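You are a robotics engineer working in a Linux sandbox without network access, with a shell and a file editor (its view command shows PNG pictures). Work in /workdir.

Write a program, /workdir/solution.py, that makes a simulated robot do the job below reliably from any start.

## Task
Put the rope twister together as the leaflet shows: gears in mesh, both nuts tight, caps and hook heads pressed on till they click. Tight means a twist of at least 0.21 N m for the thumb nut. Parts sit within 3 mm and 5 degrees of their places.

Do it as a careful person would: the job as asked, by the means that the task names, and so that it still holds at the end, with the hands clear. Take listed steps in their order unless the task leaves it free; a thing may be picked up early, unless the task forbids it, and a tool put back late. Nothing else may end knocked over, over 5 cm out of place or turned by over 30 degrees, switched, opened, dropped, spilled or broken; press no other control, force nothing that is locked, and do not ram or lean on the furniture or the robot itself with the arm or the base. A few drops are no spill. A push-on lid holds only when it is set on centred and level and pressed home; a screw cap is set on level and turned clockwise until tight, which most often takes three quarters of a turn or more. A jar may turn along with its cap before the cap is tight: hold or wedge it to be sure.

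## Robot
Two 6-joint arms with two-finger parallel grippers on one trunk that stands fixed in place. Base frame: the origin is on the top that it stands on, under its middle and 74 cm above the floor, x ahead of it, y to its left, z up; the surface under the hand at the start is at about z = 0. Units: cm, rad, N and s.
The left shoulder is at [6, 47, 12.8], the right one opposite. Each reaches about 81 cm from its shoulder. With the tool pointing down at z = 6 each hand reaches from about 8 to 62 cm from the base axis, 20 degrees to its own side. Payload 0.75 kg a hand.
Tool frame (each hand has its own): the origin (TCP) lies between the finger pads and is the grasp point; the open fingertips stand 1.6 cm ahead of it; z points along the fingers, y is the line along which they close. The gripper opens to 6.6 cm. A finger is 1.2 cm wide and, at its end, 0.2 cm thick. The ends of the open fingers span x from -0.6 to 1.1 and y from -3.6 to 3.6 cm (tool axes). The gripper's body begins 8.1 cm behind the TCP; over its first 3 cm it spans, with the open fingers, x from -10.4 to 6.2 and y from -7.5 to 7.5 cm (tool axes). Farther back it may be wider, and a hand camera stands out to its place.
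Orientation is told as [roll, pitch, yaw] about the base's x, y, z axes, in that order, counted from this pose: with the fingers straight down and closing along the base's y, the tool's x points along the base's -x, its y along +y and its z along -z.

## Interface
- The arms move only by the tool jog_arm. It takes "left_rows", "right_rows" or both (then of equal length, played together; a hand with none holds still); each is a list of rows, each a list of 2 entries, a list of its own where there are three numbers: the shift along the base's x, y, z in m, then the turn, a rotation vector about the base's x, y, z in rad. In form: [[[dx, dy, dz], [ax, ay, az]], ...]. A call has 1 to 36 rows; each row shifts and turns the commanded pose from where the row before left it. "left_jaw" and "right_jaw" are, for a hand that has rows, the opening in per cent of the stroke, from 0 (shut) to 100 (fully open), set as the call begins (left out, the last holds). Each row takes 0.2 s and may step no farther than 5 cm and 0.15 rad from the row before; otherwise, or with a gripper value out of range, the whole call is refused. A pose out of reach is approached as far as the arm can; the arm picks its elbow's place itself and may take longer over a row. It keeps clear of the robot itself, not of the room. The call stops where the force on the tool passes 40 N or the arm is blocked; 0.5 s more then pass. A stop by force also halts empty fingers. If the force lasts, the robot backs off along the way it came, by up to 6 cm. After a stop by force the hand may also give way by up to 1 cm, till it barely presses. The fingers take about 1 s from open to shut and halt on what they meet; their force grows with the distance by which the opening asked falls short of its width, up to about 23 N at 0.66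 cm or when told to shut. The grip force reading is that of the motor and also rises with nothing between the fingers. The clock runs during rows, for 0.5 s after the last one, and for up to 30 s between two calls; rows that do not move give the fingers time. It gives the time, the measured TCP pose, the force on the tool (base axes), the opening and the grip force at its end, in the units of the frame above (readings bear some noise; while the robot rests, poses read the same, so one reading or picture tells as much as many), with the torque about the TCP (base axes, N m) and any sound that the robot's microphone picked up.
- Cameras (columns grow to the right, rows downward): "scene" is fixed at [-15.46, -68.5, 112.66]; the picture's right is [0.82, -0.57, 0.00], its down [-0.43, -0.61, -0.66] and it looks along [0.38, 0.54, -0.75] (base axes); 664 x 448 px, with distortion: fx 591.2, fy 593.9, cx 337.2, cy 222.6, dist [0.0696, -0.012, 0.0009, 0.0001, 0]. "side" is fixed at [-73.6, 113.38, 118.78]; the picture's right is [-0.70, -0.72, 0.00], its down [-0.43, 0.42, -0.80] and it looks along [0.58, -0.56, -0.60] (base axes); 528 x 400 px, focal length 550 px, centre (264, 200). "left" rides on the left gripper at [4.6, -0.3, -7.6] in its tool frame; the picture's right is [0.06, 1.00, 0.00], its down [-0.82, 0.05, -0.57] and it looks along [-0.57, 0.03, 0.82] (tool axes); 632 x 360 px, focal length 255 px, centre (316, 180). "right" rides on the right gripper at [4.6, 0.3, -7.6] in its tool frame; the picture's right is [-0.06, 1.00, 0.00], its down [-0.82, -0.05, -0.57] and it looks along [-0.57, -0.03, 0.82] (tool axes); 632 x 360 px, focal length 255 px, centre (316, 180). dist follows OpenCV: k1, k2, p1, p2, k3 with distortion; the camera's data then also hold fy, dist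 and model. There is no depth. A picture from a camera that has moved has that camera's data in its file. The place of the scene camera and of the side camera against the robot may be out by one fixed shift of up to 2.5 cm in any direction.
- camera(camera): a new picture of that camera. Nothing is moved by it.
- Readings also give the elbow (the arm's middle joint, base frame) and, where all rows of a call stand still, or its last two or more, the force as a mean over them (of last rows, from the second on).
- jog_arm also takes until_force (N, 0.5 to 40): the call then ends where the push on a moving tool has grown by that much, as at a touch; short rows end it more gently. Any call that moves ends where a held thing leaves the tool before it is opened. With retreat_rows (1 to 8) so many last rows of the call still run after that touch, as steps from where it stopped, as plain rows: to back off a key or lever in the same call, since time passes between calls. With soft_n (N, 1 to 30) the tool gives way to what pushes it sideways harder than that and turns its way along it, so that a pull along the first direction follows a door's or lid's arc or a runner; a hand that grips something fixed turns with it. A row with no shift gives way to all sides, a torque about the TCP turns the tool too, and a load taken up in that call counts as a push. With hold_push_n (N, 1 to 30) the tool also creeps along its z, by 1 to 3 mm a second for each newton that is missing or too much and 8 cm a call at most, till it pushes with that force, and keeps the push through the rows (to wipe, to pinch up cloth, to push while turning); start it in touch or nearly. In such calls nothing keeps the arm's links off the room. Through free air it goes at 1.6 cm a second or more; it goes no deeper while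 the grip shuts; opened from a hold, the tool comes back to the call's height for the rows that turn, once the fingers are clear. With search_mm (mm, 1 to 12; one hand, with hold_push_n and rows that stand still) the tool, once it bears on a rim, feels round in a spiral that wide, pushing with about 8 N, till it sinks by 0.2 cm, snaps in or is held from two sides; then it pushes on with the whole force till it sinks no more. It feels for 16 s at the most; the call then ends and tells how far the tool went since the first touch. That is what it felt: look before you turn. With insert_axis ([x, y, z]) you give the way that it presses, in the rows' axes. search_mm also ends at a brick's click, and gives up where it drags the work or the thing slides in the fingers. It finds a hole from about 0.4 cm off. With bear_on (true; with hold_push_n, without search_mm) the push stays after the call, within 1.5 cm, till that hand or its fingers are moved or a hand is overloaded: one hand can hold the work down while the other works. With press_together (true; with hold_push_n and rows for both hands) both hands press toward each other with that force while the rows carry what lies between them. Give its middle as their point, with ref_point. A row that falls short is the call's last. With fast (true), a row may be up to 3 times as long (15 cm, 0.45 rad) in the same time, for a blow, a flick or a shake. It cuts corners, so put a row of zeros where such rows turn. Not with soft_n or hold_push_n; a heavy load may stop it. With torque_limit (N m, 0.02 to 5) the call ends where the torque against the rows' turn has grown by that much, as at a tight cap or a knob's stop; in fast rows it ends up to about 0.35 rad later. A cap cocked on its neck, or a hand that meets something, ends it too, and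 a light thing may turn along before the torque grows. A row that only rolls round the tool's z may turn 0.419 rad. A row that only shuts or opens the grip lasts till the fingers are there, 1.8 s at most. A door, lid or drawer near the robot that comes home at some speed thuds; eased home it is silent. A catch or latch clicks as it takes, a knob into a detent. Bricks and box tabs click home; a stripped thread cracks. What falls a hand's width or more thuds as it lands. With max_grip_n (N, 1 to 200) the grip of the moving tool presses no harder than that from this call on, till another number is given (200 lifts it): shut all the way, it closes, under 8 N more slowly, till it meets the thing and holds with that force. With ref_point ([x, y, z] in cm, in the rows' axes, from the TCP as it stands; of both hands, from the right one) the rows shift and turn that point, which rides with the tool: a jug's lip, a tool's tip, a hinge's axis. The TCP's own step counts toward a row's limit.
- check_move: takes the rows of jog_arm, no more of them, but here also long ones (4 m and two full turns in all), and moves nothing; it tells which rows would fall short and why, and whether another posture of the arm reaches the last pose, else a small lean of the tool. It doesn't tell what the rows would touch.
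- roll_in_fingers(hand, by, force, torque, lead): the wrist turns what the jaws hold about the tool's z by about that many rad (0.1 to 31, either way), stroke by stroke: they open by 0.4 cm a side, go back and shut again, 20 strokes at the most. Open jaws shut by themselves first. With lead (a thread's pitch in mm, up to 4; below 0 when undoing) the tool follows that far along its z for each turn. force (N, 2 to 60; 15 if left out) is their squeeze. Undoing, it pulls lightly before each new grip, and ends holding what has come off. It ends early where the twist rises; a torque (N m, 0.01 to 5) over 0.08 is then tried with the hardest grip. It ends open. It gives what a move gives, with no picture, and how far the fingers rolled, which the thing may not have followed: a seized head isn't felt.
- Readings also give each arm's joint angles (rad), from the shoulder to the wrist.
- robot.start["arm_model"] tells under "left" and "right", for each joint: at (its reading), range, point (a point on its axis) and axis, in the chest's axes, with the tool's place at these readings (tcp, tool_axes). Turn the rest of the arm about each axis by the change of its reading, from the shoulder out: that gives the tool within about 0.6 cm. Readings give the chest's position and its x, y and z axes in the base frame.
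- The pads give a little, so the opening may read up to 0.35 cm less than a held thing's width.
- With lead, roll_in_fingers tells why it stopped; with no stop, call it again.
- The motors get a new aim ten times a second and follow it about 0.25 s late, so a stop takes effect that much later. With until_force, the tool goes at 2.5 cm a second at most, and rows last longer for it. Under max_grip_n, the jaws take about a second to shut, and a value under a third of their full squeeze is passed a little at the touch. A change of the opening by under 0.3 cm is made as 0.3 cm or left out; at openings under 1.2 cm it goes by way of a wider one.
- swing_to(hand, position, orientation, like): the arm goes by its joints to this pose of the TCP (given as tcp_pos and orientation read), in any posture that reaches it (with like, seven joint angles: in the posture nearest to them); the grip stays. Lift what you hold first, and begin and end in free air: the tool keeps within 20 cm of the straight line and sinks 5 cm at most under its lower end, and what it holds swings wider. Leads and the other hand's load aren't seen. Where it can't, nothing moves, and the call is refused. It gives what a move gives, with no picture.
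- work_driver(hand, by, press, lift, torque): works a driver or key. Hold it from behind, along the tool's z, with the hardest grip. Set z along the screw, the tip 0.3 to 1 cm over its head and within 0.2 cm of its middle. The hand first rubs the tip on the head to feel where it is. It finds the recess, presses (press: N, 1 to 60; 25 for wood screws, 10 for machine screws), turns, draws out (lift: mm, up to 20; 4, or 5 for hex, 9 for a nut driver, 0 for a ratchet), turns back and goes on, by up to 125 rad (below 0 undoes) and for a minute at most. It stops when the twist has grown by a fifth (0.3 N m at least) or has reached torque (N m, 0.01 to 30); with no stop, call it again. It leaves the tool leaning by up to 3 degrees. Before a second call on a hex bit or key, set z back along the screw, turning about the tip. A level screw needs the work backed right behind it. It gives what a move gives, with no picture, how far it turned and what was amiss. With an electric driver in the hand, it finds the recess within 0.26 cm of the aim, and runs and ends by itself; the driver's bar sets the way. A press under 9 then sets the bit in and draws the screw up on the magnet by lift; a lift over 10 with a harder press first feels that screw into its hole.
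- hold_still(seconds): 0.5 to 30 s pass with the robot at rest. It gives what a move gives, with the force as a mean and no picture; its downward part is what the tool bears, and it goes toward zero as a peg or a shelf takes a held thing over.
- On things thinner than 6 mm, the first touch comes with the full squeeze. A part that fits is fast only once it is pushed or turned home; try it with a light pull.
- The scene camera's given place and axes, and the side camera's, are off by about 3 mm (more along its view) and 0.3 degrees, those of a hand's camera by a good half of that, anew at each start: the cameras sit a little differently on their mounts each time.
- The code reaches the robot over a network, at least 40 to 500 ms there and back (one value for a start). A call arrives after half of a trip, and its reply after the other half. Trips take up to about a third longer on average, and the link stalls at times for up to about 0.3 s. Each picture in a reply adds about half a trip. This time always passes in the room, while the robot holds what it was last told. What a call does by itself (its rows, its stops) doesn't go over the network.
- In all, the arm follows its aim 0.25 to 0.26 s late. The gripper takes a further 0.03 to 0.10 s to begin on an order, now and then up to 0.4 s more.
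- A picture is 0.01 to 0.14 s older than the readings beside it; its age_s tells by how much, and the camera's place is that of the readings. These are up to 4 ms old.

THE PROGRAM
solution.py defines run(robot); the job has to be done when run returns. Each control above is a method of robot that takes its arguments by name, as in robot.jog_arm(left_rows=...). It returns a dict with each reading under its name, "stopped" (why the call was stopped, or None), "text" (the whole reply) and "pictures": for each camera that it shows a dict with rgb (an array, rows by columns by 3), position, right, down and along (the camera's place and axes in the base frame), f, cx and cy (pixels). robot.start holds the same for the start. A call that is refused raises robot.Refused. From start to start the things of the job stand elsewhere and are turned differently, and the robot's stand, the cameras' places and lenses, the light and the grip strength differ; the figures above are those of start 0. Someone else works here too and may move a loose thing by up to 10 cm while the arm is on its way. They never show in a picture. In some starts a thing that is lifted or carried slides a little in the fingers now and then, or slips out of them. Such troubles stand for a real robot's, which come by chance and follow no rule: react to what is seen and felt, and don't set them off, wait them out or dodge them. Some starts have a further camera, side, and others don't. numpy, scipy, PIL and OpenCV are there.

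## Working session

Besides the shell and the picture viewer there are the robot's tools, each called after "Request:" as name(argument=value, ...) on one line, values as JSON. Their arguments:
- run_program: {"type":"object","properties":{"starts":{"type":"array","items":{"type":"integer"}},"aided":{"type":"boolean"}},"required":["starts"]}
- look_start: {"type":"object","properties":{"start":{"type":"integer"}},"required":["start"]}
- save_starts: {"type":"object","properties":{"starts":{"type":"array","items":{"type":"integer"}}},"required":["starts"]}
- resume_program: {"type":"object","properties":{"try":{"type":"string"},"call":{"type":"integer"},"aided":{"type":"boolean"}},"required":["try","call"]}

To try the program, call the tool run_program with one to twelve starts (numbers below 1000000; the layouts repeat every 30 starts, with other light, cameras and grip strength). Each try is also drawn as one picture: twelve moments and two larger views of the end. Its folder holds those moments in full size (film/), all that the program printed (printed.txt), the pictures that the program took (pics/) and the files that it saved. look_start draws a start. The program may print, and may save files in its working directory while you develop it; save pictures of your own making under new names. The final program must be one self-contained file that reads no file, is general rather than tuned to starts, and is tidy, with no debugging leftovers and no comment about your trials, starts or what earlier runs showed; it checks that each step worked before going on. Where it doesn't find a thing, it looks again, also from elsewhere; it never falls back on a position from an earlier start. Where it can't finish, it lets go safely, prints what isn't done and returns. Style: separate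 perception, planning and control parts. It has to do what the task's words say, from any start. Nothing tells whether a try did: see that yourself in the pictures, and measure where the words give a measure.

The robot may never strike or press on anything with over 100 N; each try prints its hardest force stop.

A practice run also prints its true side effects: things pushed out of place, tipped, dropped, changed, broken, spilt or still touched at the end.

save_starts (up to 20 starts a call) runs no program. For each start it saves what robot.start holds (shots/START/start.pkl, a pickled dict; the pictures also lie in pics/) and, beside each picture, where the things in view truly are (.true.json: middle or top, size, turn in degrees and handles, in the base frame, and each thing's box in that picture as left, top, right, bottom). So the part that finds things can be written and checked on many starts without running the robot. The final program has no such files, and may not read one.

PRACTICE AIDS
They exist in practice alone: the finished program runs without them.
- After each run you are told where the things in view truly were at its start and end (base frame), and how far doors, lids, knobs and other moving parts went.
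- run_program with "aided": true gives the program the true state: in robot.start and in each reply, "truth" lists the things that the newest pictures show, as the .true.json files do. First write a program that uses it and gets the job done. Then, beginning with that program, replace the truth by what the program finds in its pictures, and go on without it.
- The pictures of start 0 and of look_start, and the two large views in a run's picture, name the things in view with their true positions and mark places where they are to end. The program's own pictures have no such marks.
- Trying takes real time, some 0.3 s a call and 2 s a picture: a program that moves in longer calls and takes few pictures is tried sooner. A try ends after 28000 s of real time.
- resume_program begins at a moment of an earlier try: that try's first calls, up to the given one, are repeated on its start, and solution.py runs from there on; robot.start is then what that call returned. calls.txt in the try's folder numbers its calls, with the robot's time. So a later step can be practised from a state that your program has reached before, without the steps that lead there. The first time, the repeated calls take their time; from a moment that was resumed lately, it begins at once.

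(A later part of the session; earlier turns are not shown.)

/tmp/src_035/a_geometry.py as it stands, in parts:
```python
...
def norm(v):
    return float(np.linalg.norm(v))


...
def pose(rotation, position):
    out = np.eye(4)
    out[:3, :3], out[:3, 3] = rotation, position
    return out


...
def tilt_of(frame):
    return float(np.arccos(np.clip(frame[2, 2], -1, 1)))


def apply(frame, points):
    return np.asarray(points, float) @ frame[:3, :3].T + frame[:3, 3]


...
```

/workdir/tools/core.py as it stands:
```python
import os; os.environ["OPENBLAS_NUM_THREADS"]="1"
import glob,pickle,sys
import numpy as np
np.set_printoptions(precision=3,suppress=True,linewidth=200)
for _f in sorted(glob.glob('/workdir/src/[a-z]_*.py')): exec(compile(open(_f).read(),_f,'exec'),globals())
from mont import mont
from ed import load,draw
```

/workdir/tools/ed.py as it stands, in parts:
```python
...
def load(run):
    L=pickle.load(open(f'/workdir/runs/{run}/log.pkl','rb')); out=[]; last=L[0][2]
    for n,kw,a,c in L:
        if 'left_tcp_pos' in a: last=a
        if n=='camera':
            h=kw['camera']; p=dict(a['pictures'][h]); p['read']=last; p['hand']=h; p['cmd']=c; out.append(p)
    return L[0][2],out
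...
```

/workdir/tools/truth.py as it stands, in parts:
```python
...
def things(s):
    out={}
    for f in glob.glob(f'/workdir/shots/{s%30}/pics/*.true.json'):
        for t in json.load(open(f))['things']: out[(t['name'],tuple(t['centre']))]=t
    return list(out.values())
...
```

```bash
cd /workdir && cat tools/tracing.py tools/harness.py tools/st.sh tools/sub.py tools/build.py tools/v.py; cat tools/resc.py
```

```text
from harness import *
import functools
TN={'spacer':'plate spacer'}
def fmt(T): return '[%.2f %.2f %.2f] yaw %.0f tilt %.1f'%(*T[:3,3],np.degrees(yaw_of(T)),np.degrees(tilt_of(T)))
def mm(e): return '(%s|%s)'%(' '.join('%.1f'%(10*v) for v in e[:3]),' '.join('%.0f'%(1e3*v) for v in e[3:]))
def instrument(R):
    def truth(kind,T):
        c=[t for t in (R.truth or []) if t['name']==TN.get(kind.name,kind.name)]
        if not c: return ''
        t=min(c,key=lambda t:norm(np.array(t['centre'][:2])-T[:2,3])); return 'TRUE %s yaw %s tilt %s'%(t['centre'],t.get('yaw'),t.get('tilt'))
    def wrap_(owner,name,after=None,before=None):
        f=owner[name] if isinstance(owner,dict) else getattr(owner,name)
        @functools.wraps(f)
        def g(*a,**k):
            b=before(*a,**k) if before else None
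            r=f(*a,**k)
            if after: after(r,b,*a,**k)
            return r
        if isinstance(owner,dict): owner[name]=g
        else: setattr(owner,name,g)
    G=vars(core); S=R.say; R.events=[]; R.sup=R.sup2=R.peek=0
    def ev(tag,**k): R.events.append(dict(tag=tag,n=R.n,truth=R.truth,**k))
    def tinit(s,*a): Exception.__init__(s,*a); S('!! TROUBLE',*a)
    Trouble.__init__=tinit
    wrap_(G,'search_near',after=lambda r,b,*a,**k:setattr(R,'sup',r[0].support if r else 0))
    wrap_(G,'find_again',before=lambda t,*a:t.pose,after=lambda r,b,t,p,*a:(S('  again',r,'%.2f'%R.sup,fmt(t.pose),mm(difference(t.pose,b)),truth(t.kind,t.pose)),ev('again',kind=t.kind.name,pose=t.pose,ok=r)))
    wrap_(G,'pinched',after=lambda r,b,t,tool,p:(S('  pinched',mm(difference(r,t.pose))),ev('pinched',kind=t.kind.name,pose=r,before=t.pose,tool=tool)))
    wrap_(Load,'__init__',after=lambda r,b,s,*a:S('  load %.0f'%s.amount,s.pose[:3,3].round(2),'bias',mm(difference(s.look,s.pose))))
    wrap_(Load,'fit',after=lambda r,b,s,*a:setattr(R,'sup',r[0]))
    wrap_(Load,'follow',before=lambda s,p:s.pose,after=lambda r,b,s,p:(S('  follow',r,'%.2f'%(R.sup/s.amount),mm(difference(s.pose,b)),fmt(p.pose@inverse(s.mount)@s.pose),truth(s.kind,p.pose@inverse(s.mount)@s.pose)),ev('follow',kind=s.kind.name,pose=p.pose@inverse(s.mount)@s.pose,ok=r)))
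    wrap_(Bench,'sight_base',before=lambda s,c,p,*a:p.pose,after=lambda r,b,s,c,p,*a:r and S('  sight',p.hand[0],mm(difference(p.pose,b))))
    wrap_(Bench,'take_stock',after=lambda r,b,s,*a:S('STOCK missing',{k.name:n for k,n in s.missing().items() if n},'leaflet',s.leaflet is not None and s.leaflet[:2,3],' '.join('%s%s'%(t.kind.name[:2],t.xy.round().astype(int)) for t in s.loose)))
    wrap_(Handler,'pick',before=lambda s,g:S('PICK',g.thing.kind.name,g.arm.hand,fmt(g.thing.pose),'lean %.2f wt %.2f op %.1f cost %.1f'%(tilt_of(-g.hold),tilt_of(-g.tool),g.opening-g.thing.kind.width,g.cost),'' if g.spot is None else 'spot '+fmt(g.spot)))
    wrap_(Handler,'set_down',before=lambda s,a,spot:S('SETDOWN',fmt(spot)))
    wrap_(Assembler,'line_up',after=lambda r,b,s,seat,t,f:S('  lined',f,mm(difference(s.fitter.held,raised(r,seat.entry-seat.home+.5)))) or setattr(R,'target',r))
    wrap_(Assembler,'lower',after=lambda r,b,s,seat:S('LOWER',seat.kind.name,r,'h %.2f'%(s.height()-seat.rest),mm(difference(s.fitter.held,R.target))))
    wrap_(Assembler,'press',after=lambda r,b,s:S('PRESS',r,s.fitter.reply['left_force']))
    wrap_(G,'loop_yaw',after=lambda r,b,p,h:S('  wire %.0f'%np.degrees(r),truth(HOOK,h)))
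    def rolled(r,b,s,*a,**k):
        S('  roll J6 %.2f twist %.2f op %.2f'%(s.joints[5],s.twist,s.opening),'lag %.0f'%(1e3*(s.command[5]-s.joints[5])))
        if getattr(R,'peek',0) and (r or abs(a[1])<.1): R.camera(camera='scene'); S('    ',truth(NUT,s.tool))
    wrap_(Arm,'roll',after=rolled)
    wrap_(Assembler,'tighten',after=lambda r,b,s:S('TIGHTEN',r))
    wrap_(G,'fit_pose',after=lambda r,b,*a,**k:setattr(R,'sup2',max(getattr(R,'sup2',0),r[0].support)))
    wrap_(G,'fit_pose',after=lambda r,b,k,pics,*a,**kw:len(pics)>1 and S('  down',k.name,'%.2f'%r[0].support))
    wrap_(G,'find_on_pin',before=lambda *a:setattr(R,'sup2',0))
    wrap_(Arm,'run_in',after=lambda r,b,s,g:S('   miss',mm(difference(s.tool,g)),'%.2f'%s.calibration.stretch(g)))
    wrap_(Arm,'descend',after=lambda r,b,s,g:S('   descended',mm(difference(s.tool,g)),'%.2f'%s.calibration.stretch(g)))
    wrap_(Assembler,'inspect',after=lambda r,b,s,seat:(S('INSPECT',seat.kind.name,'none' if r[0] is None else 'h %.2f tilt %.1f'%(r[0][2,3]-BASE_TOP-seat.home,np.degrees(tilt_of(r[0]))),'%.2f'%R.sup2,truth(seat.kind,seat_pose(seat,s.bench))),ev('inspect',kind=seat.kind.name,pose=r[0],base=s.bench.base,seat=SEATS.index(seat))))
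    wrap_(StraySearch,'find',after=lambda r,b,s,k,*a:S('  find',k.name,'%.1f %.2f'%r[:2],fmt(r[2].pose),truth(k,r[2].pose)))
    wrap_(Handler,'examine',before=lambda s,xy:S('EXAMINE',xy.round(1)))
    wrap_(Handler,'search',before=lambda s:(checkpoint(s,R,'search'),S('SEARCH')),after=lambda r,b,s:S('SEARCHED missing',[k.name for k in s.bench.missing()],'strays',[(t.kind.name,fmt(t.pose)) for t in s.bench.loose if not t.stands],'outdated',s.outdated))
    wrap_(Bench,'strange_spots',after=lambda r,b,s:S('  strange',' '.join('%s%s'%(xy.round().astype(int),'*'*int(s.backdrop[TableMap.cells(xy)])) for xy in r[:8])))
    wrap_(G,'shows_on_pin',after=lambda r,b,k,*a:S('  on pin',k.name,r))
    wrap_(Assembler,'fill',after=lambda r,b,s,seat:checkpoint(s,R,'filled %d %s'%(len(s.bench.fitted),seat.kind.name)))
    wrap_(Assembler,'prepare',after=lambda r,b,s:checkpoint(s,R,'prepared'))
def sabotage(R,count):
    start=int(os.getcwd().split('start')[-1]); rng=np.random.default_rng(start); S=R.say
    plan={SEATS[i]:rng.choice(['over','over','tipped','carry']) for i in rng.choice(len(core.SEATS),count,replace=False)}
    S('SABOTAGE',[(SEATS.index(k),str(v)) for k,v in plan.items()]); aim=Assembler.aim
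    def aim2(a,seat,former=None):
        target=aim(a,seat,former); how=former is None and plan.pop(seat,None); arm=a.fitter
        if how=='over':
            goal=upright(*polar(rng.uniform(.2,2.5),rng.uniform(0,7)),seat.entry-seat.home+rng.uniform(1,3.6))@target@inverse(arm.load.pose)
            a.move(arm,raised(goal,1)); arm.run_in(goal); arm.grip(arm.opening+.5)
        elif how:
            arm.rise(rng.uniform(2,4)); d=polar(10,bearing(arm.tool[:2,3],(24,24))+rng.normal(0,.5))
            with suppress(Trouble):
                if how=='tipped': arm.travel([arm.tool@nudge(np.r_[0,0,0,0,rng.choice([-.6,.6]),0])])
            arm.play(arm.paced([arm.solve(pulled_in(arm,upright(*d,3)@arm.tool))],4.0),arm.opening+.5)
        if how:
            arm.rise(3); arm.grip(0); R.camera(camera='scene'); S('DROP',how,seat.kind.name,[(t['centre'],t.get('tilt')) for t in R.truth or [] if t['name']==TN.get(seat.kind.name,seat.kind.name)])
        return target
    Assembler.aim=aim2
def traced(resume=None,peek=0,upto=None,drops=0):
    def go(robot):
        def main(R):
            instrument(R); R.peek=peek
            if upto: core.SEATS=SEATS[:upto]
            if drops: sabotage(R,drops)
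            if resume:
                a=undump('/workdir/runs/%s/ck/%d.pkl'%resume,R)
                Assembler.__init__=lambda s,robot:s.__dict__.update(a.__dict__)
                Assembler.prepare=lambda s:None
            try: core.run(R)
            finally: pickle.dump(R.events,open('events.pkl','wb'))
        guarded(main,robot,resume[1] if resume else 0)
    return go
import core, pickle, io, os, time, traceback, re, glob, json
from core import *
class Logged:
    def __init__(s,robot,first=0):
        s.r=robot; s.start=robot.start; s.Refused=robot.Refused; s.n=first; s.f=open('log.txt','w',buffering=1); s.truth=robot.start.get('truth'); s.t0=time.time(); s.pics=[]; s.moves=[]
    def say(s,*a): print(*a,file=s.f)
    def __getattr__(s,name):
        fn=getattr(s.r,name)
        def call(**kw):
            s.n+=1
            try: a=fn(**kw)
            except s.Refused as e: s.say('#',s.n,name,'REFUSED',e); raise
            if a.get('truth'): s.truth=a['truth']
            s.last=a
            if name=='camera': return a
            s.moves.append((s.n,name,kw,{k:v for k,v in a.items() if k not in('pictures','text')}))
            h=kw.get('hand') or ('left' if 'left_rows' in kw else 'right' if 'right_rows' in kw else 'left')
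            o={k:(round(v,2) if isinstance(v,float) else v) for k,v in kw.items() if not k.endswith('rows') and k!='hand'}
            extra=' | '.join(l for l in a['text'].split('\n') if l.strip() and not re.match(r'(left_|right_|t:|chest)',l) and 'joints allow' not in l)
            if name=='check_move': s.say('#',s.n,'check',extra[:300]); return a
            rows=kw.get(h+'_rows',[])
            s.say('#',s.n,'t%.0f'%a['t'],name[:4],h[0],len(rows),np.round(100*np.sum([r[0] for r in rows],0),2) if rows else '',o or '','->',a[h+'_tcp_pos'],'F',a[h+'_force'],'op',a[h+'_opening'],a['stopped'] or '',extra[:400])
            return a
        return call
NAMED={k.name:k for k in KINDS}
def dump(obj,path,R):
    class P(pickle.Pickler):
        def persistent_id(s,o):
            if o is R: return 'robot'
            if isinstance(o,Kind): return o.name
    P(open(path,'wb')).dump(obj)
def undump(path,R=None):
    class U(pickle.Unpickler):
        def persistent_load(s,p): return R if p=='robot' else NAMED[p]
    return U(open(path,'rb')).load()
def checkpoint(obj,R,tag=''):
    os.makedirs('ck',exist_ok=True); dump(obj,'ck/%d.pkl'%R.n,R); R.say('== checkpoint',R.n,tag,'real %.0f cpu %.0f'%(time.time()-R.t0,time.process_time()))
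def record_pictures(R):
    look=Arm.look; loc=Calibration.locate
    def look2(s):
        p=look(s); p.n=R.n; p.hand=s.hand; R.pics.append(dict(n=R.n,hand=s.hand,opening=p.opening,joints=p.joints,pose=p.pose,lens=p.lens,mount=s.calibration.mount())); p.rec=R.pics[-1]; return p
    def loc2(s,p):
        loc(s,p)
        if hasattr(p,'rec'): p.rec.update(pose=p.pose,lens=p.lens,mount=s.mount())
    Arm.look=look2; Calibration.locate=loc2
def guarded(fn,robot,first=0):
    cv2.setNumThreads(1)
    R=Logged(robot,first); record_pictures(R)
    try: fn(R)
    except Exception: R.say(traceback.format_exc()); print(traceback.format_exc()[-300:])
    finally: pickle.dump(R.pics,open('pics.pkl','wb')); pickle.dump(R.moves,open('moves.pkl','wb')); R.say('real %.0f cpu %.0f'%(time.time()-R.t0,time.process_time()))
def recorded(run):
    out={}
    L=pickle.load(open(f'/workdir/runs/{run}/pics.pkl','rb'))
    F=sorted([f for f in glob.glob(f'/workdir/runs/{run}/pics/*.png') if 'left' in f or 'right' in f],key=lambda f:int(f.split('/')[-1].split('_')[0]))
    for r,f in zip(L,F[len(F)-len(L):]): r['file']=f; out[r['n']]=r
    return out
def picture(run,r):
    if isinstance(r,int): r=recorded(run)[r]
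    f=r['file']
    p=Picture(dict(rgb=cv2.imread(f)[...,::-1].copy(),f=255.,cx=316,cy=180,right=[1,0,0],down=[0,1,0],along=[0,0,1],position=[0,0,0]),r['opening'])
    p.pose,p.lens,p.joints,p.n,p.hand,p.mount=r['pose'],r['lens'],r['joints'],r['n'],r['hand'],r['mount']; p.cover_fingers(r['mount']); return p
def dots(im,p,S,T,col=(255,0,0),blockers=(),s=1):
    for u in visible_edges(p,S,inverse(p.pose)@T,blockers)[1]: cv2.circle(im,tuple(np.rint(((u+.5)*s-.5)*16).astype(int)),10,col,-1,cv2.LINE_AA,4)
def snap(p,items,name,s=2):
    im=cv2.resize(np.ascontiguousarray(p.rgb[...,::-1]),None,fx=s,fy=s,interpolation=cv2.INTER_CUBIC)
    for (S,T),c in zip(items,[(255,0,0),(0,0,255),(0,255,0),(255,0,255)]*9): dots(im,p,S,T,c,s=s)
    cv2.imwrite(name,im)
#!/bin/bash
# status of a batch: st.sh NNN
cd /workdir/runs; for d in $1_*; do echo "$d: $(grep -c '^#' $d/log.txt) calls; $(grep '== checkpoint' $d/log.txt | tail -1 | cut -d' ' -f3-) ; troubles $(grep -c '!!' $d/log.txt) lowerfail $(grep -c 'LOWER.*False' $d/log.txt) stocks $(grep -c STOCK $d/log.txt) $(grep -c Traceback $d/log.txt | sed 's/^0$//')"; done
def sub(f,a,b):
    f='/workdir/src/'+f+'.py'; s=open(f).read(); assert s.count(a)==1,(f,a,s.count(a)); open(f,'w').write(s.replace(a,b))
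import glob,sys
out=''.join(open(f).read() for f in sorted(glob.glob('/workdir/src/[a-z]_*.py')))
open(sys.argv[1] if len(sys.argv)>1 else '/workdir/solution.py','w').write(out)
print(len(out.splitlines()),'lines; long:',[i+1 for i,l in enumerate(out.splitlines()) if len(l)>120])
import sys; sys.path.insert(0,'/workdir/tools')
from harness import *
def grid(items,out,cols=2,s=1):
    ims=[]
    for run,n in items:
        r=recorded(run)[n]; im=cv2.imread(r['file']); cv2.putText(im,'%s %d'%(run,n),(5,15),0,.5,(0,0,255),1); ims.append(cv2.resize(im,None,fx=s,fy=s,interpolation=cv2.INTER_CUBIC))
    while len(ims)%cols: ims.append(ims[0]*0)
    cv2.imwrite(out,np.vstack([np.hstack(ims[i:i+cols]) for i in range(0,len(ims),cols)]))
if __name__=='__main__':
    it=[]
    for a in sys.argv[1:]:
        run,ns=a.split(':'); it+=[(run,int(n)) for n in ns.split(',')]
    grid(it,'/tmp/v.png')
from scenes import *
import multiprocessing as mp
P=pickle.load(open('/tmp/astray.pkl','rb')); S=scenes()
def one(i):
    s=S[i]; a=undump('/workdir/runs/%s/ck/%d.pkl'%(s['run'],s['ck'])); b=a.bench; kind=NAMED[s['kind']]; t0=time.time()
    th=Thing(kind,P[i]); out='%d %s %s %s tilt %.0f:'%(i,s['tag'],kind.name,th.middle.round(1),np.degrees(tilt_of(th.pose)))
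    for _ in range(4):
        if th.stands: break
        b.loose.append(th); g=plan_grasp(open_seats(b)[0],th,a.fitter,a.helper,b,[]); b.loose.remove(th)
        if g is None: out+=' NONE'; break
        r=resting(kind,g.hold); out+=' | %s c%.1f op+%.1f wt%.2f lam%.2f rest%.2f'%(g.arm.hand[0],g.cost,g.opening-kind.width,tilt_of(-g.tool),tilt_of(-g.hold),tilt_of(r))+str(g.spot[:2,3].round())
        th=Thing(kind,g.spot@(np.eye(4) if tilt_of(r)<=kind.steadiness else kind.shape.grounded(turn(unit(turn_vector(r[:3,:3]))*np.pi/2))))
    return out+' (%.0fs)'%(time.time()-t0)
if __name__=='__main__':
    for o in mp.Pool(2).imap(one,[int(x) for x in sys.argv[1:]] or range(len(S))): print(o,flush=True)
```

View /workdir/start0/pics/000_scene.png

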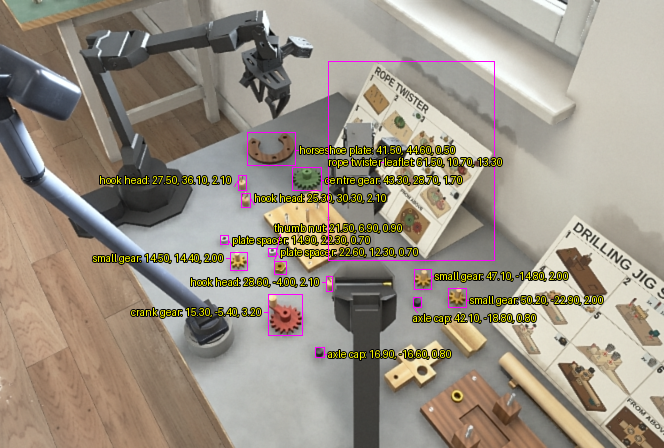

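```bash
cd /workdir && cat tools/truth.py; python3 - <<'E'
import sys; sys.path.insert(0,'tools')
from truth import *
import numpy as np, glob, json
for s in range(30):
    T=things(s)
    names=set(t['name'] for t in T)
    L=[t for t in T if 'leaflet' in t['name']]
    P=np.array([t['centre'] for t in T if t['name'] in('thumb nut','small gear','plate spacer','axle cap','hook head','centre gear','crank gear','horseshoe plate')])
    B=[t for t in T if 'base' in t['name']]
    print(s,[(t['name'][:6],t['centre'],t.get('yaw')) for t in L],'x',P[:,0].min(),P[:,0].max(),'y',P[:,1].min(),P[:,1].max(),[t['centre'][:2] for t in B], [n for n in names if 'leaflet' not in n and n not in ('thumb nut','small gear','plate spacer','axle cap','hook head','centre gear','crank gear','horseshoe plate') and 'base' not in n])
E
```

```text
import json,glob,numpy as np
def things(s):
    out={}
    for f in glob.glob(f'/workdir/shots/{s%30}/pics/*.true.json'):
        for t in json.load(open(f))['things']: out[(t['name'],tuple(t['centre']))]=t
    return list(out.values())
PARTS=('centre gear','small gear','crank gear','plate spacer','horseshoe plate','thumb nut','axle cap','hook head')
0 [('rope t', [61.5, 10.7, 13.3], -90.0)] x 14.5 50.2 y -22.9 44.6 [] []
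1 [] x 9.1 48.4 y -12.1 45.4 [] ['dowel blank']
2 [('rope t', [61.7, 12.8, 13.3], -90.0)] x 15.8 47.6 y -19.6 44.8 [] []
3 [] x 2.2 51.9 y -17.0 49.8 [] ['dowel blank']
4 [] x 19.7 54.5 y -21.2 46.9 [] ['dowel blank']
5 [] x 10.7 51.2 y -19.8 43.8 [] ['dowel blank']
6 [] x 15.8 46.2 y -22.1 45.7 [] ['dowel blank']
7 [] x 11.5 57.4 y -18.4 38.4 [] ['dowel blank']
8 [] x 8.0 44.5 y -20.9 40.3 [] ['dowel blank']
9 [] x 14.6 48.2 y -20.7 43.2 [] ['dowel blank']
10 [] x 9.9 44.9 y -15.3 47.3 [] ['dowel blank']
11 [] x 8.4 58.1 y -20.9 46.7 [] ['guide bridge']
12 [] x 12.7 51.6 y -22.3 39.2 [] ['guide bridge']
13 [] x 9.3 45.5 y -17.2 43.0 [] ['guide bridge']
14 [] x 10.8 51.3 y -14.5 46.3 [] ['dowel blank']
15 [] x 11.1 56.3 y -21.2 42.8 [] ['dowel blank']
16 [] x 15.0 63.1 y -11.0 46.0 [] ['dowel blank']
17 [] x 9.9 47.5 y -22.7 45.6 [] ['dowel blank']
18 [] x 14.0 46.6 y -21.7 46.5 [] ['dowel blank']
19 [] x 12.4 46.5 y -21.2 46.5 [] ['dowel blank']
20 [('rope t', [61.6, 11.8, 13.3], -90.0)] x 13.7 57.6 y -21.6 44.7 [] []
21 [] x 6.9 53.7 y -22.4 49.2 [] ['dowel blank']
22 [] x 12.3 47.4 y -21.8 44.7 [] ['guide bridge']
23 [] x 17.7 55.3 y -18.7 38.0 [] ['dowel blank']
24 [] x 8.1 49.4 y -17.9 37.6 [] ['dowel blank']
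25 [] x 18.1 55.7 y -15.5 44.0 [] ['dowel blank']
26 [] x 10.7 48.1 y -20.0 44.6 [] ['dowel blank']
27 [] x 9.6 50.7 y -22.0 44.1 [] ['dowel blank']
28 [] x 15.6 47.4 y -22.2 46.5 [] ['guide bridge']
29 [] x 12.5 56.0 y -17.6 45.8 [] ['dowel blank']
```

```bash
cd /workdir && for s in 100 101 102 103; do echo == $s; grep -E 'STOCK|strange|EXAMINE|  find|SEARCHED|TROUBLE|DROP|SABOT' runs/035_start$s/log.txt | cut -c1-200 | head -70; done | head -150
```

```text
== 100
SABOTAGE [(10, 'over'), (1, 'tipped'), (8, 'carry'), (9, 'carry')]
STOCK missing {} leaflet [46.25 18.5 ] ce[37 33] sm[10 18] sm[15  9] sm[24 -5] cr[ 14 -11] sp[13 27] sp[19 44] ho[38 48] th[ 45 -15] th[38 -6] ax[39  5] ax[ 33 -14] ho[ 25 -14] ho[36  0] ho[17 16]
DROP tipped small gear [([9.5, 18.2, 2.0], 0), ([24.1, -5.6, 2.0], 0), ([10.6, 14.4, 1.3], 114)]
!! TROUBLE a part is not where it should be
STOCK missing {'small gear': 1} leaflet [46.25 18.5 ] sm[ 9 18] sm[24 -5] cr[ 14 -12] sp[19 44] sp[13 27] ho[38 48] th[ 45 -15] th[38 -6] ax[39  5] ax[ 33 -14] ho[36  0] ho[17 16] ho[ 25 -14]
  strange [15 53] [12 14] [ 8 58] [21 24] [30  7] [ 8 42]* [11 45]* [10 37]*
EXAMINE [15.  53.2]
  find small gear 1.8 0.24 [12.44 54.01 2.61] yaw -149 tilt 155.2 TRUE [9.0, 18.4, 2.0] yaw 112.0 tilt 0
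EXAMINE [11.5 13.8]
  find small gear 16.9 0.64 [11.52 12.79 2.14] yaw 38 tilt 113.6 TRUE [10.5, 14.3, 1.3] yaw -161.0 tilt 114
SEARCHED missing [] strays [('small gear', '[11.52 12.79 2.14] yaw 38 tilt 113.6')] outdated False
STOCK missing {'hook head': 1} leaflet [46.25 18.5 ] sm[12 11] sm[ 9 18] sm[24 -5] cr[ 14 -12] sp[19 44] sp[13 27] ho[38 48] th[37 -6] th[ 45 -15] ax[39  5] ax[ 33 -14] ho[36  0] ho[ 25 -14]
EXAMINE [12.1 11.3]
  find small gear 22.9 0.73 [12.20 11.51 0.00] yaw 4 tilt 0.0 TRUE [12.1, 11.4, 2.0] yaw -131.0 tilt 0
  find hook head 4.8 0.31 [12.18 11.53 1.50] yaw -155 tilt 161.7 TRUE [14.5, 15.2, 1.0] yaw 102.0 tilt 90
  strange [16 16] [70 53] [21 24] [21 20] [17 49]* [ 2 37]* [11 50]* [10 37]*
EXAMINE [15.8 15.5]
  find hook head 13.2 0.65 [16.58 15.72 1.11] yaw 102 tilt 89.8 TRUE [14.5, 15.2, 1.0] yaw 102.0 tilt 90
SEARCHED missing [] strays [('hook head', '[16.58 15.72 1.11] yaw 102 tilt 89.8')] outdated False
!! TROUBLE the fingers did not get round the hook head
STOCK missing {} leaflet [46.25 18.5 ] sm[12 11] sm[24 -5] sm[ 9 18] cr[ 14 -12] sp[13 27] sp[19 44] ho[38 48] th[ 45 -15] th[38 -6] ax[39  5] ax[ 33 -14] ho[36  0] ho[ 25 -14] ho[ 18 -14]
EXAMINE [ 18.  -14.4]
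  find hook head 1.0 0.10 [17.29 -13.22 -0.07] yaw 141 tilt 58.8 TRUE [24.9, -14.0, 2.1] yaw 140.0 tilt 0
  strange [16 16] [21 20] [21 17] [21 23] [16 52]* [10 50]* [ 8 42]* [11 45]*
SEARCHED missing [] strays [] outdated False
DROP carry thumb nut [([44.9, -15.3, 0.9], 0), ([20.2, 3.9, 0.9], 180)]
!! TROUBLE a part is not where it should be
STOCK missing {} leaflet [46.25 18.5 ] th[ 45 -15] th[20  4] ax[39  5] ax[ 33 -14] ho[36  0] ho[ 25 -14] ho[14 15]
EXAMINE [20.5  4. ]
  find thumb nut 16.4 0.71 [20.38 4.09 1.92] yaw 72 tilt 179.0 TRUE [20.2, 3.9, 0.9] yaw 144.0 tilt 180
EXAMINE [13.7 15.5]
  find hook head 12.8 0.63 [16.59 15.73 1.07] yaw 102 tilt 89.9 TRUE [14.5, 15.2, 1.0] yaw 102.0 tilt 90
  strange [ 7 58] [21 23] [10 51]* [ 8 42]* [2 5]* [-4  2]* [11 45]* [16 43]*
SEARCHED missing [] strays [('thumb nut', '[20.38 4.09 1.92] yaw 72 tilt 179.0'), ('hook head', '[16.59 15.73 1.07] yaw 102 tilt 89.9')] outdated False
STOCK missing {} leaflet [46.25 18.5 ] th[ 45 -15] th[20  4] ax[39  5] ax[ 33 -14] ho[16 16] ho[36  0] ho[ 25 -14]
EXAMINE [20.4  4.1]
  find thumb nut 17.3 0.73 [20.38 4.05 1.89] yaw 72 tilt 179.2 TRUE [20.2, 3.9, 0.9] yaw 144.0 tilt 180
EXAMINE [16.4 15.8]
  find hook head 12.9 0.66 [16.44 15.98 0.00] yaw -82 tilt 0.0 TRUE [16.4, 15.8, 2.1] yaw -82.0 tilt 0
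  strange [70 56] [17 50]* [10 50]* [ 2 37]* [16 43]* [10 44]* [ 8 42]* [-4 41]*
SEARCHED missing [] strays [('thumb nut', '[20.38 4.05 1.89] yaw 72 tilt 179.2')] outdated False
STOCK missing {'thumb nut': 1} leaflet [46.25 18.5 ] th[ 45 -15] ax[ 33 -14] ax[39  5] ho[16 16] ho[36  0] ho[ 25 -14]
  strange [22  0] [15 53] [ 71 -14] [10 52]* [ 8 42]* [11 44]* [16 43]* [-4 41]*
EXAMINE [22.   0.5]
  find thumb nut 10.5 0.56 [22.89 -0.11 1.55] yaw 56 tilt 90.5 TRUE [21.9, 0.2, 1.5] yaw 57.0 tilt 90
SEARCHED missing [] strays [('thumb nut', '[22.89 -0.11 1.55] yaw 56 tilt 90.5')] outdated False
!! TROUBLE a move of the right arm was refused
STOCK missing {} leaflet [46.25 18.5 ] th[22  0] th[ 45 -15] ax[39  5] ax[ 33 -14] ho[16 16] ho[36 -1] ho[ 25 -14]
EXAMINE [22.4  0.4]
  find thumb nut 16.2 0.75 [22.38 0.57 0.00] yaw 26 tilt 0.0 TRUE [22.1, 0.5, 0.9] yaw -47.0 tilt 0
  strange [70 53] [17 50]* [ 2 37]* [-1 -5]* [ 9 43]* [10 50]* [10 37]* [16 43]*
SEARCHED missing [] strays [] outdated False
DROP carry thumb nut [([22.9, -0.7, 0.9], 0), ([34.0, 22.4, 5.0], 0)]
!! TROUBLE a part is not where it should be
STOCK missing {} leaflet [46.25 18.5 ] th[23  0] ax[39  5] ax[ 33 -14] ho[ 25 -14] ho[16 16] ho[36  0]
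EXAMINE [22.9 -0.5]
  find thumb nut 14.5 0.71 [23.14 -0.56 0.00] yaw 61 tilt 0.0 TRUE [22.9, -0.7, 0.9] yaw -84.0 tilt 0
  strange [16 51]* [10 50]* [11 45]* [16 43]* [ 8 42]* [-4 41]* [ 2 37]* [-5 -2]*
SEARCHED missing [] strays [] outdated False
!! TROUBLE a part is not where it should be
STOCK missing {} leaflet [46.25 18.5 ] th[23 -8] ax[ 33 -14] ax[39  5] ho[36  0] ho[16 16] ho[ 25 -14]
EXAMINE [23.  -7.9]
  find thumb nut 13.7 0.67 [22.92 -7.92 0.00] yaw 60 tilt 0.0 TRUE [22.6, -8.1, 0.9] yaw -84.0 tilt 0
  strange [21 23] [16 52]* [16 43]* [ 8 42]* [10 51]* [11 45]* [2 5]* [-4 41]*
SEARCHED missing [] strays [] outdated False
DROP over axle cap [([32.2, -14.0, 0.8], 0), ([27.4, 15.0, 3.9], 90)]
!! TROUBLE a part is not where it should be
STOCK missing {'axle cap': 1} leaflet [46.25 18.5 ] ax[ 33 -14] ho[36  0] ho[ 25 -14] ho[16 16]
  strange [70 53] [17 49]* [10 50]* [ 2 37]* [10 44]* [16 42]* [2 4]* [ 8 42]*
EXAMINE [70.2 53.2]
== 101
SABOTAGE [(12, 'tipped'), (5, 'tipped'), (9, 'over'), (3, 'over')]
STOCK missing {} leaflet [52. 14.] ce[24 40] sm[ 21 -10] sm[ 47 -11] sm[ 33 -20] cr[44 29] sp[48 15] sp[ 8 35] ho[49 49] th[21  6] th[49 -4] ax[ 48 -16] ax[ 59 -13] ho[17 17] ho[16  0] ho[15 10]
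DROP over small gear [([34.5, 20.0, 3.8], 0), ([39.0, 12.1, 3.8], 0), ([28.1, 13.4, 3.8], 0)]
!! TROUBLE a part is not where it should be
STOCK missing {'small gear': 1} leaflet [52. 14.] cr[44 29] sp[48 15] sp[ 8 35] ho[49 49] th[21  6] th[49 -4] ax[ 48 -16] ax[ 59 -13] ho[17 17] ho[16  0] ho[15 10]
  strange [15 53] [ -5 -14] [ 8 56] [11 52]* [10 45]* [71 -6]* [ 7 42]* [ 44 -26]*
EXAMINE [15. 53.]
  find small gear 1.1 0.14 [13.73 51.09 2.92] yaw 128 tilt 153.5 TRUE [34.5, 20.0, 3.8] yaw 150.0 tilt 0
EXAMINE [ -5.2 -14.2]
  find small gear 1.2 0.08 [-6.70 -12.23 0.61] yaw 101 tilt 115.8 TRUE [28.1, 13.4, 3.8] yaw -95.0 tilt 0
EXAMINE [ 8.  55.5]
  find small gear 0.0 0.00 [5.28 52.99 0.84] yaw 87 tilt 160.9 TRUE [34.5, 20.0, 3.8] yaw 150.0 tilt 0
EXAMINE [11. 52.]
  find small gear 1.1 0.15 [10.33 53.81 3.11] yaw 100 tilt 93.9 TRUE [34.5, 20.0, 3.8] yaw 150.0 tilt 0
EXAMINE [10. 45.]
  find small gear 1.3 0.17 [8.69 43.32 0.63] yaw 50 tilt 22.8 TRUE [34.5, 20.0, 3.8] yaw 150.0 tilt 0
  find small gear 20.2 0.65 [28.08 14.09 1.93] yaw 86 tilt 0.1 TRUE [28.1, 13.4, 3.8] yaw -95.0 tilt 0
SEARCHED missing [] strays [('small gear', '[28.08 14.09 1.93] yaw 86 tilt 0.1')] outdated False
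STOCK missing {} leaflet [52. 14.] sm[21 22] cr[44 29] sp[ 8 35] sp[48 15] ho[49 49] th[21  6] th[49 -4] ax[ 48 -16] ax[ 59 -13] ho[15 10] ho[17 17] ho[17  0]
EXAMINE [20.9 22.3]
  find small gear 22.9 0.74 [20.95 22.24 0.00] yaw 31 tilt 0.0 TRUE [21.2, 21.6, 2.0] yaw -106.0 tilt 0
  strange [-5 21] [16 48]* [ -6 -20]* [12 49]* [10 45]* [ 1 38]* [ 7 42]* [-5 38]*
SEARCHED missing [] strays [] outdated False
DROP tipped spacer [([8.4, 34.7, 0.7], 0), ([49.6, 18.7, 0.7], 180)]
!! TROUBLE a part is not where it should be
STOCK missing {} leaflet [52. 14.] sp[ 8 35] sp[50 20] ho[49 49] th[21  6] th[49 -4] ax[ 59 -13] ax[ 48 -16] ho[15 10] ho[17 17] ho[17  0]
EXAMINE [49.5 19.9]
  find spacer 5.2 0.39 [49.46 19.93 0.00] yaw -1 tilt 0.0 TRUE [49.6, 18.7, 0.7] yaw 37.0 tilt 180
  strange [ -6 -15] [43 21] [16 52]* [11 51]* [10 45]* [ 7 42]* [-5 -2]* [ 44 -26]*
SEARCHED missing [] strays [] outdated False
!! TROUBLE the spacer has slid in the fingers
!! TROUBLE the spacer has slid in the fingers
STOCK missing {} leaflet [52. 14.] sp[17 27] ho[49 49] th[21  6] th[49 -4] ax[ 48 -16] ax[ 59 -13] ho[17 17] ho[15 10] ho[16  0]
EXAMINE [16.8 27.1]
  find spacer 7.4 0.56 [16.88 27.05 0.00] yaw -93 tilt 0.0 TRUE [17.2, 26.6, 0.7] yaw 83.0 tilt 0
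  strange [48 53] [ 8 56] [12 36] [-5 40]* [16 51]* [ -5 -16]* [2 4]* [12 52]*
SEARCHED missing [] strays [] outdated False
!! TROUBLE a part is not where it should be
STOCK missing {} leaflet [52. 14.] th[21 12] th[49 -4] ax[ 48 -16] ax[ 59 -13] ho[15 10] ho[17 17] ho[17  0]
EXAMINE [21.4 11.6]
  find thumb nut 16.5 0.76 [21.47 11.81 0.00] yaw 16 tilt 0.0 TRUE [21.5, 11.3, 0.9] yaw -58.0 tilt 0
  strange [-5 21] [16 49]* [3 4]* [12 50]* [ -6 -18]* [10 45]* [ 8 42]* [ 2 37]*
SEARCHED missing [] strays [] outdated False
DROP over thumb nut [([39.0, 17.4, 5.0], 0), ([24.5, 21.6, 0.9], 180)]
!! TROUBLE a part is not where it should be
STOCK missing {} leaflet [52. 14.] th[24 22] ax[ 48 -16] ax[ 59 -13] ho[17 17] ho[15 10] ho[17  0]
EXAMINE [24.2 22.3]
  find thumb nut 16.0 0.70 [24.26 22.30 1.88] yaw 137 tilt 179.3 TRUE [24.5, 21.6, 0.9] yaw 136.0 tilt 180
  strange [15 53] [11 52] [ -6 -13] [ 8 56] [52 57] [10 45]* [ 0 -4]* [ 9 38]*
SEARCHED missing [] strays [('thumb nut', '[24.26 22.30 1.88] yaw 137 tilt 179.3')] outdated False
STOCK missing {'thumb nut': 1} leaflet [52. 14.] ax[ 48 -16] ax[ 59 -13] ho[17 17] ho[15 10] ho[17  0]
  strange [20 25] [-5 -3] [16 49]* [ -6 -20]* [12 50]* [10 45]* [ 1 38]* [-1 -4]*
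EXAMINE [20.5 25. ]
  find thumb nut 11.2 0.59 [20.64 23.84 1.54] yaw -162 tilt 89.7 TRUE [20.7, 24.1, 1.5] yaw 18.0 tilt 90
SEARCHED missing [] strays [('thumb nut', '[20.64 23.84 1.54] yaw -162 tilt 89.7')] outdated False
!! TROUBLE the fingers did not get round the thumb nut
STOCK missing {'thumb nut': 1} leaflet [52. 14.] ax[ 48 -16] ax[ 59 -13] ho[15 10] ho[17 17] ho[17  0]
  strange [20 25] [16 52]* [11 51]* [ -6 -16]* [10 45]* [ 8 42]* [-5 40]* [ 44 -26]*
EXAMINE [20.2 25. ]
  find thumb nut 12.2 0.63 [20.64 23.86 1.55] yaw -162 tilt 89.4 TRUE [20.7, 24.1, 1.5] yaw 18.0 tilt 90
SEARCHED missing [] strays [('thumb nut', '[20.64 23.86 1.55] yaw -162 tilt 89.4')] outdated False
STOCK missing {} leaflet [52. 14.] th[21 24] ax[ 48 -16] ax[ 59 -13] ho[17 17] ho[15 10] ho[16  0]
EXAMINE [20.9 23.9]
  find thumb nut 16.6 0.78 [20.93 23.92 0.00] yaw 65 tilt 0.0 TRUE [21.2, 23.3, 0.9] yaw -80.0 tilt 0
  strange [15 52] [ -5 -15] [11 51]* [2 5]* [ 9 37]* [10 45]* [ 44 -26]* [ 8 54]*
SEARCHED missing [] strays [] outdated False
DROP tipped hook head [([17.1, 16.5, 2.1], 0), ([12.8, 11.6, 1.0], 90), ([16.3, -0.8, 2.1], 0)]
!! TROUBLE a part is not where it should be
STOCK missing {'hook head': 1} leaflet [52. 14.] ho[17 17] ho[17  0]
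  strange [14 11] [-5 22] [16 50]* [ -6 -20]* [10 45]* [12 50]* [ 2 37]* [ 7 42]*
== 102
SABOTAGE [(2, 'over'), (8, 'over'), (7, 'tipped'), (5, 'tipped')]
STOCK missing {} leaflet [51.5 12.5] ce[20  9] sm[44 -5] sm[47 26] sm[ 51 -21] cr[25 -5] sp[20 22] sp[37 26] ho[36 38] th[ 29 -14] th[16 -8] ax[48  2] ax[ 40 -23] ho[46 14] ho[15 20] ho[12 29]
!! TROUBLE a part is not where it should be
STOCK missing {} leaflet [51.5 12.5] sm[44 -5] sm[48 32] sm[ 51 -21] cr[25 -5] sp[20 22] sp[37 26] ho[37 38] th[16 -8] th[ 29 -14] ax[47  2] ax[ 41 -23] ho[46 14] ho[15 20] ho[12 29]
EXAMINE [47.9 31.6]
  find small gear 21.2 0.69 [47.79 31.52 0.00] yaw -6 tilt 0.0 TRUE [48.0, 31.7, 2.0] yaw -141.0 tilt 0
  strange [15 53] [16 43]* [10 37]* [10 44]* [ 8 42]* [-4 -2]* [-2 -5]* [-5  0]*
```

```bash
cd /workdir && grep -h "STOCK" runs/0{30,34,26,29}*/log.txt | sed 's/.*leaflet//' | cut -c1-18 | sort | uniq | head -40 | tr '\n' ' '; for s in 100 101 102 103; do echo == $s; grep -n -B12 -E 'TROUBLE (the fingers did not get|a move)' runs/035_start$s/log.txt | grep -E 'PICK|SETDOWN|miss|descended|body|REFUS|TROUB|reach' | cut -c1-330; done
```

```text
 [46.5 18.5] ce[37  [46.5 18.5] sm[10  [47.25 18.  ] ce[  [47.25 18.25] ce[  [48.  6.] ce[23 2  [48.25  7.5 ] ce[  [48.25  7.5 ] ho[  [49. 20.] ce[18 2  [49.25 21.  ] ce[  [49.75 15.25]   [49.75 15.25] ax[  [49.75 15.25] ce[  [49.75 15.25] ho[  [50.5  10.75] ce[  [50.5  10.75] sm[  [50.5  12.25] ce[  [50.5 15.5] ce[21  [50.5 15.5] sm[ 5  [51.  11.5] ce[30  [51. 12.] ce[15 3  [51.25 18.5 ] ce[  [51.25 18.5 ] ho[  [51.25 20.5 ] ce[  [51.5  12.75] ce[  [51.5 12.5] ce[20  [51.5 14. ] ce[24  [52.25 12.5 ] ce[  [52.25 13.  ] ce[  [52.5   8.75] ce[  [52.5  11.75] ce[  [52.5  11.75] ho[  [52.5 13. ] ce[20  [52.5 13. ] sm[46  [52.75 14.25] ce[ == 100
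498-   miss (-0.1 3.5 -5.5|28 -1 -2) 0.57
502-   miss (-0.4 -0.4 -0.6|2 -0 -0) 0.58
505-   descended (3.1 -2.9 3.8|-26 -11 9) 0.56
508:!! TROUBLE the fingers did not get round the hook head
1472-SETDOWN [23.00 0.00 0.00] yaw -26 tilt 0.0
1476-# 843 jog_arm REFUSED row 20 steps farther than a row can; nothing moved
1477:!! TROUBLE a move of the right arm was refused
4031-   miss (0.2 -0.3 -0.8|17 -2 -4) 0.31
4034-# 2165 t5208 jog_ l 5 [-0.02 -0.02 -2.43]  -> [15.16, 23.39, 4.26] F [0.6, 0.8, 4.3] op 3.41  left hand out of reach, approached as far as the arm can: row 2 (row 2: the arm would meet the robot's body; short by 0.5 cm and 0.0 rad) | hardest press of base, trunk or arm so far: 40 N | stops so far: 4, the hardest at 48 N
4035-   descended (0.6 -1.4 21.3|17 -2 2) 0.29
4038:!! TROUBLE the fingers did not get round the axle cap
== 101
1807-   miss (1.5 -1.5 -4.6|22 16 2) 0.34
1810-   miss (-0.3 0.2 0.2|0 -1 -2) 0.34
1811-# 1051 t2063 jog_ l 7 [ 0.04  0.28 -3.79]  -> [20.99, 24.7, 4.34] F [0.4, 0.4, 4.0] op 4.4  left hand out of reach, approached as far as the arm can: row 4 (row 4: the arm would meet the robot's body; short by 0.3 cm and 0.0 rad)
1812-   descended (-0.5 -0.0 19.0|-0 2 0) 0.32
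1815:!! TROUBLE the fingers did not get round the thumb nut
== 102
== 103grep: runs/034*/log.txt: No such file or directory
```

```bash
cd /workdir && sed -n 488,510p runs/035_start100/log.txt | cut -c1-260; sed -n 1462,1478p runs/035_start100/log.txt | cut -c1-260; cat > /tmp/body.py <<'E'
import sys; sys.path.insert(0,'/workdir/tools')
from harness import *
np.set_printoptions(precision=1,suppress=True)
rows=[]
for d in sorted(glob.glob('/workdir/runs/0{29,30,33,35}_*'.replace('{29,30,33,35}','[23][0359]'))):
    if not os.path.exists(d+'/moves.pkl') or not os.path.exists(d+'/log.txt'): continue
    bad={int(l.split()[1]) for l in open(d+'/log.txt') if "robot's body" in l and l.startswith('#')}
    for n,name,kw,a in pickle.load(open(d+'/moves.pkl','rb')):
        if name!='jog_arm' or 'left_rows' not in kw: continue
        T=pose(Rotation.from_euler('xyz',a['left_orientation']).as_matrix()@FINGERS_DOWN,a['left_tcp_pos'])
        rows.append((d[-12:],n,n in bad,T,np.array(a['left_joint angles'])))
print(len(rows))
def feats(T,q):
    foot=np.array([6,47,4.7]); sh=np.array([6,47,12.8])
    out=[]
    for z in (-4.3,-9,-14,-20):
        p=apply(T,[0,0,z]); out+= [norm(p-foot),norm(p-sh)]
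    return np.array(out)
for r in rows:
    if r[2]: print(r[0],r[1],r[3][:3,3],'tilt %.2f'%tilt_of(-r[3]),feats(r[3],r[4]),np.round(r[4],2).tolist())
F=np.array([feats(r[3],r[4]) for r in rows if not r[2]]); print(F.min(0)); print(np.percentile(F,0.2,axis=0))
Q=np.array([r[4] for r in rows if not r[2]]); print(Q.min(0).tolist(),Q.max(0).tolist())
E
python3 /tmp/body.py
```

```text
# 278 t640 jog_ l 21 [-14.62  -3.02  -3.59] {'left_jaw': 100.0} -> [18.84, 21.04, 11.29] F [0.9, -4.7, -1.2] op 6.58  
  sight l (0.0 0.0 0.0|0 0 -0)
# 280 t646 jog_ l 27 [10.24  3.24  4.01] {'left_jaw': 100.0} -> [28.7, 24.33, 14.78] F [2.1, -2.3, -2.7] op 6.58  
  sight l (0.0 -0.0 0.1|-0 -0 0)
SEARCHED missing [] strays [('hook head', '[16.58 15.72 1.11] yaw 102 tilt 89.8')] outdated False
PICK hook head left [16.58 15.72 1.11] yaw 102 tilt 89.8 lean 1.05 wt 0.52 op 1.6 cost 4.4 spot [17.00 16.00 0.00] yaw -100 tilt 0.0
# 282 t651 jog_ l 9 [-14.38  -8.61  -7.41] {'left_jaw': 54.55} -> [14.67, 15.96, 8.25] F [1.1, 6.6, -1.1] op 3.59  
  sight l (0.0 -0.0 0.0|-0 -0 -0)
  again True 0.98 [16.62 15.73 1.20] yaw 102 tilt 89.7 (0.4 0.1 0.9|-0 0 1) TRUE [14.5, 15.2, 1.0] yaw 102.0 tilt 90
# 284 t654 jog_ l 10 [ 0.09  0.27 -4.62]  -> [14.75, 15.89, 4.01] F [-0.3, -0.9, 4.1] op 3.59  
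   miss (-0.1 3.5 -5.5|28 -1 -2) 0.57
  sight l (0.1 0.1 0.1|0 -0 0)
  again True 0.97 [16.60 15.71 1.29] yaw 102 tilt 89.7 (-0.2 -0.2 0.9|-0 1 6) TRUE [14.5, 15.2, 1.0] yaw 102.0 tilt 90
# 286 t658 jog_ l 12 [-0.01 -0.4   0.62]  -> [14.7, 15.47, 4.58] F [0.0, -0.9, 3.1] op 3.59  
   miss (-0.4 -0.4 -0.6|2 -0 -0) 0.58
# 287 t660 jog_ l 5 [ 0.03  0.06 -2.79]  -> [14.95, 15.32, 2.34] F [1.1, 1.0, 14.8] op 3.52  
# 288 t661 jog_ l 2 [ 0.01  0.01 -0.55]  -> [15.11, 15.22, 2.16] F [0.8, 3.4, 19.2] op 3.5  
   descended (3.1 -2.9 3.8|-26 -11 9) 0.56
  sight l (0.1 0.1 0.1|0 -0 1)
  down hook head 0.95
!! TROUBLE the fingers did not get round the hook head
# 290 t662 jog_ l 3 [ 0.2  -0.19  0.84]  -> [15.14, 15.24, 2.14] F [0.2, -0.4, 9.6] op 3.54  
# 291 t664 jog_ l 3 [0.01 0.   0.  ]  -> [15.14, 15.26, 2.13] F [1.2, -1.8, 9.1] op 3.59  
   descended (0.1 -1.3 0.2|-1 -3 -6) 0.88
  sight r (-0.0 0.1 0.1|-0 0 -0)
  down thumb nut 0.66
# 837 t1894 jog_ r 1 [0. 0. 0.] {'right_jaw': 0.0} -> [20.87, 0.89, 1.54] F [-0.2, 2.6, 5.9] op 2.75  
  sight r (-0.0 0.1 0.1|-0 -0 0)
  pinched (-0.7 -1.2 0.3|-342 248 -44)
  load 62 [ 1.13 -0.    1.31] bias (0.0 -0.0 -0.4|-0 -21 0)
# 839 t1896 jog_ r 5 [0.07 0.4  6.67]  -> [20.83, 0.88, 5.46] F [-0.7, -1.2, -5.5] op 2.75  
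  sight r (0.1 -0.0 0.1|0 -0 -0)
  follow True 0.96 (0.0 0.0 0.0|-2 0 2) [22.83 -0.24 5.23] yaw 53 tilt 90.2 TRUE [21.9, 0.1, 5.3] yaw 53.0 tilt 90
SETDOWN [23.00 0.00 0.00] yaw -26 tilt 0.0
# 841 t1901 jog_ r 18 [ 1.72 -1.51 -0.97]  -> [22.66, -0.13, 7.36] F [2.1, 0.5, 2.9] op 2.75  
  sight r (-0.0 0.1 0.1|0 -0 0)
  follow True 0.99 (-0.2 -0.1 -0.1|2 -9 -12) [23.06 -0.09 5.61] yaw -26 tilt 15.1 TRUE [22.8, -0.2, 6.4] yaw -58.0 tilt 16
# 843 jog_arm REFUSED row 20 steps farther than a row can; nothing moved
!! TROUBLE a move of the right arm was refused
# 844 t1903 jog_ r 3 [-0.17  0.17  0.37]  -> [22.57, -0.22, 7.19] F [-1.4, -4.1, 0.1] op 2.75  
13427
/033_start47 272 [5.2 1.3 9.9] tilt 0.04 [46.8 45.9 48.1 46.4 50.  47.4 52.7 49.4] [1.6, 0.41, 0.0, 1.43, -0.03, 1.33, 1.61]
035_start100 2165 [15.2 23.4  4.3] tilt 0.49 [23.6 23.9 22.6 21.3 22.6 19.5 23.9 19. ] [1.03, -0.35, 0.0, 2.7, 0.57, 0.4, 2.49]
035_start101 1051 [21.  24.7  4.3] tilt 0.59 [25.1 25.3 23.8 22.7 23.5 20.8 24.5 20. ] [0.67, -0.25, 0.0, 2.66, 0.97, 0.52, 1.81]
[14.4 11.8 16.  14.2 18.9 15.  21.1 16.5]
[15.8 15.7 18.  15.9 21.  17.  24.1 19.2]
[-0.323, -0.913, 0.0, 0.23, -1.487, 0.138, -2.896] [2.295, 1.077, 0.0, 2.787, 1.527, 2.204, 2.862]
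```

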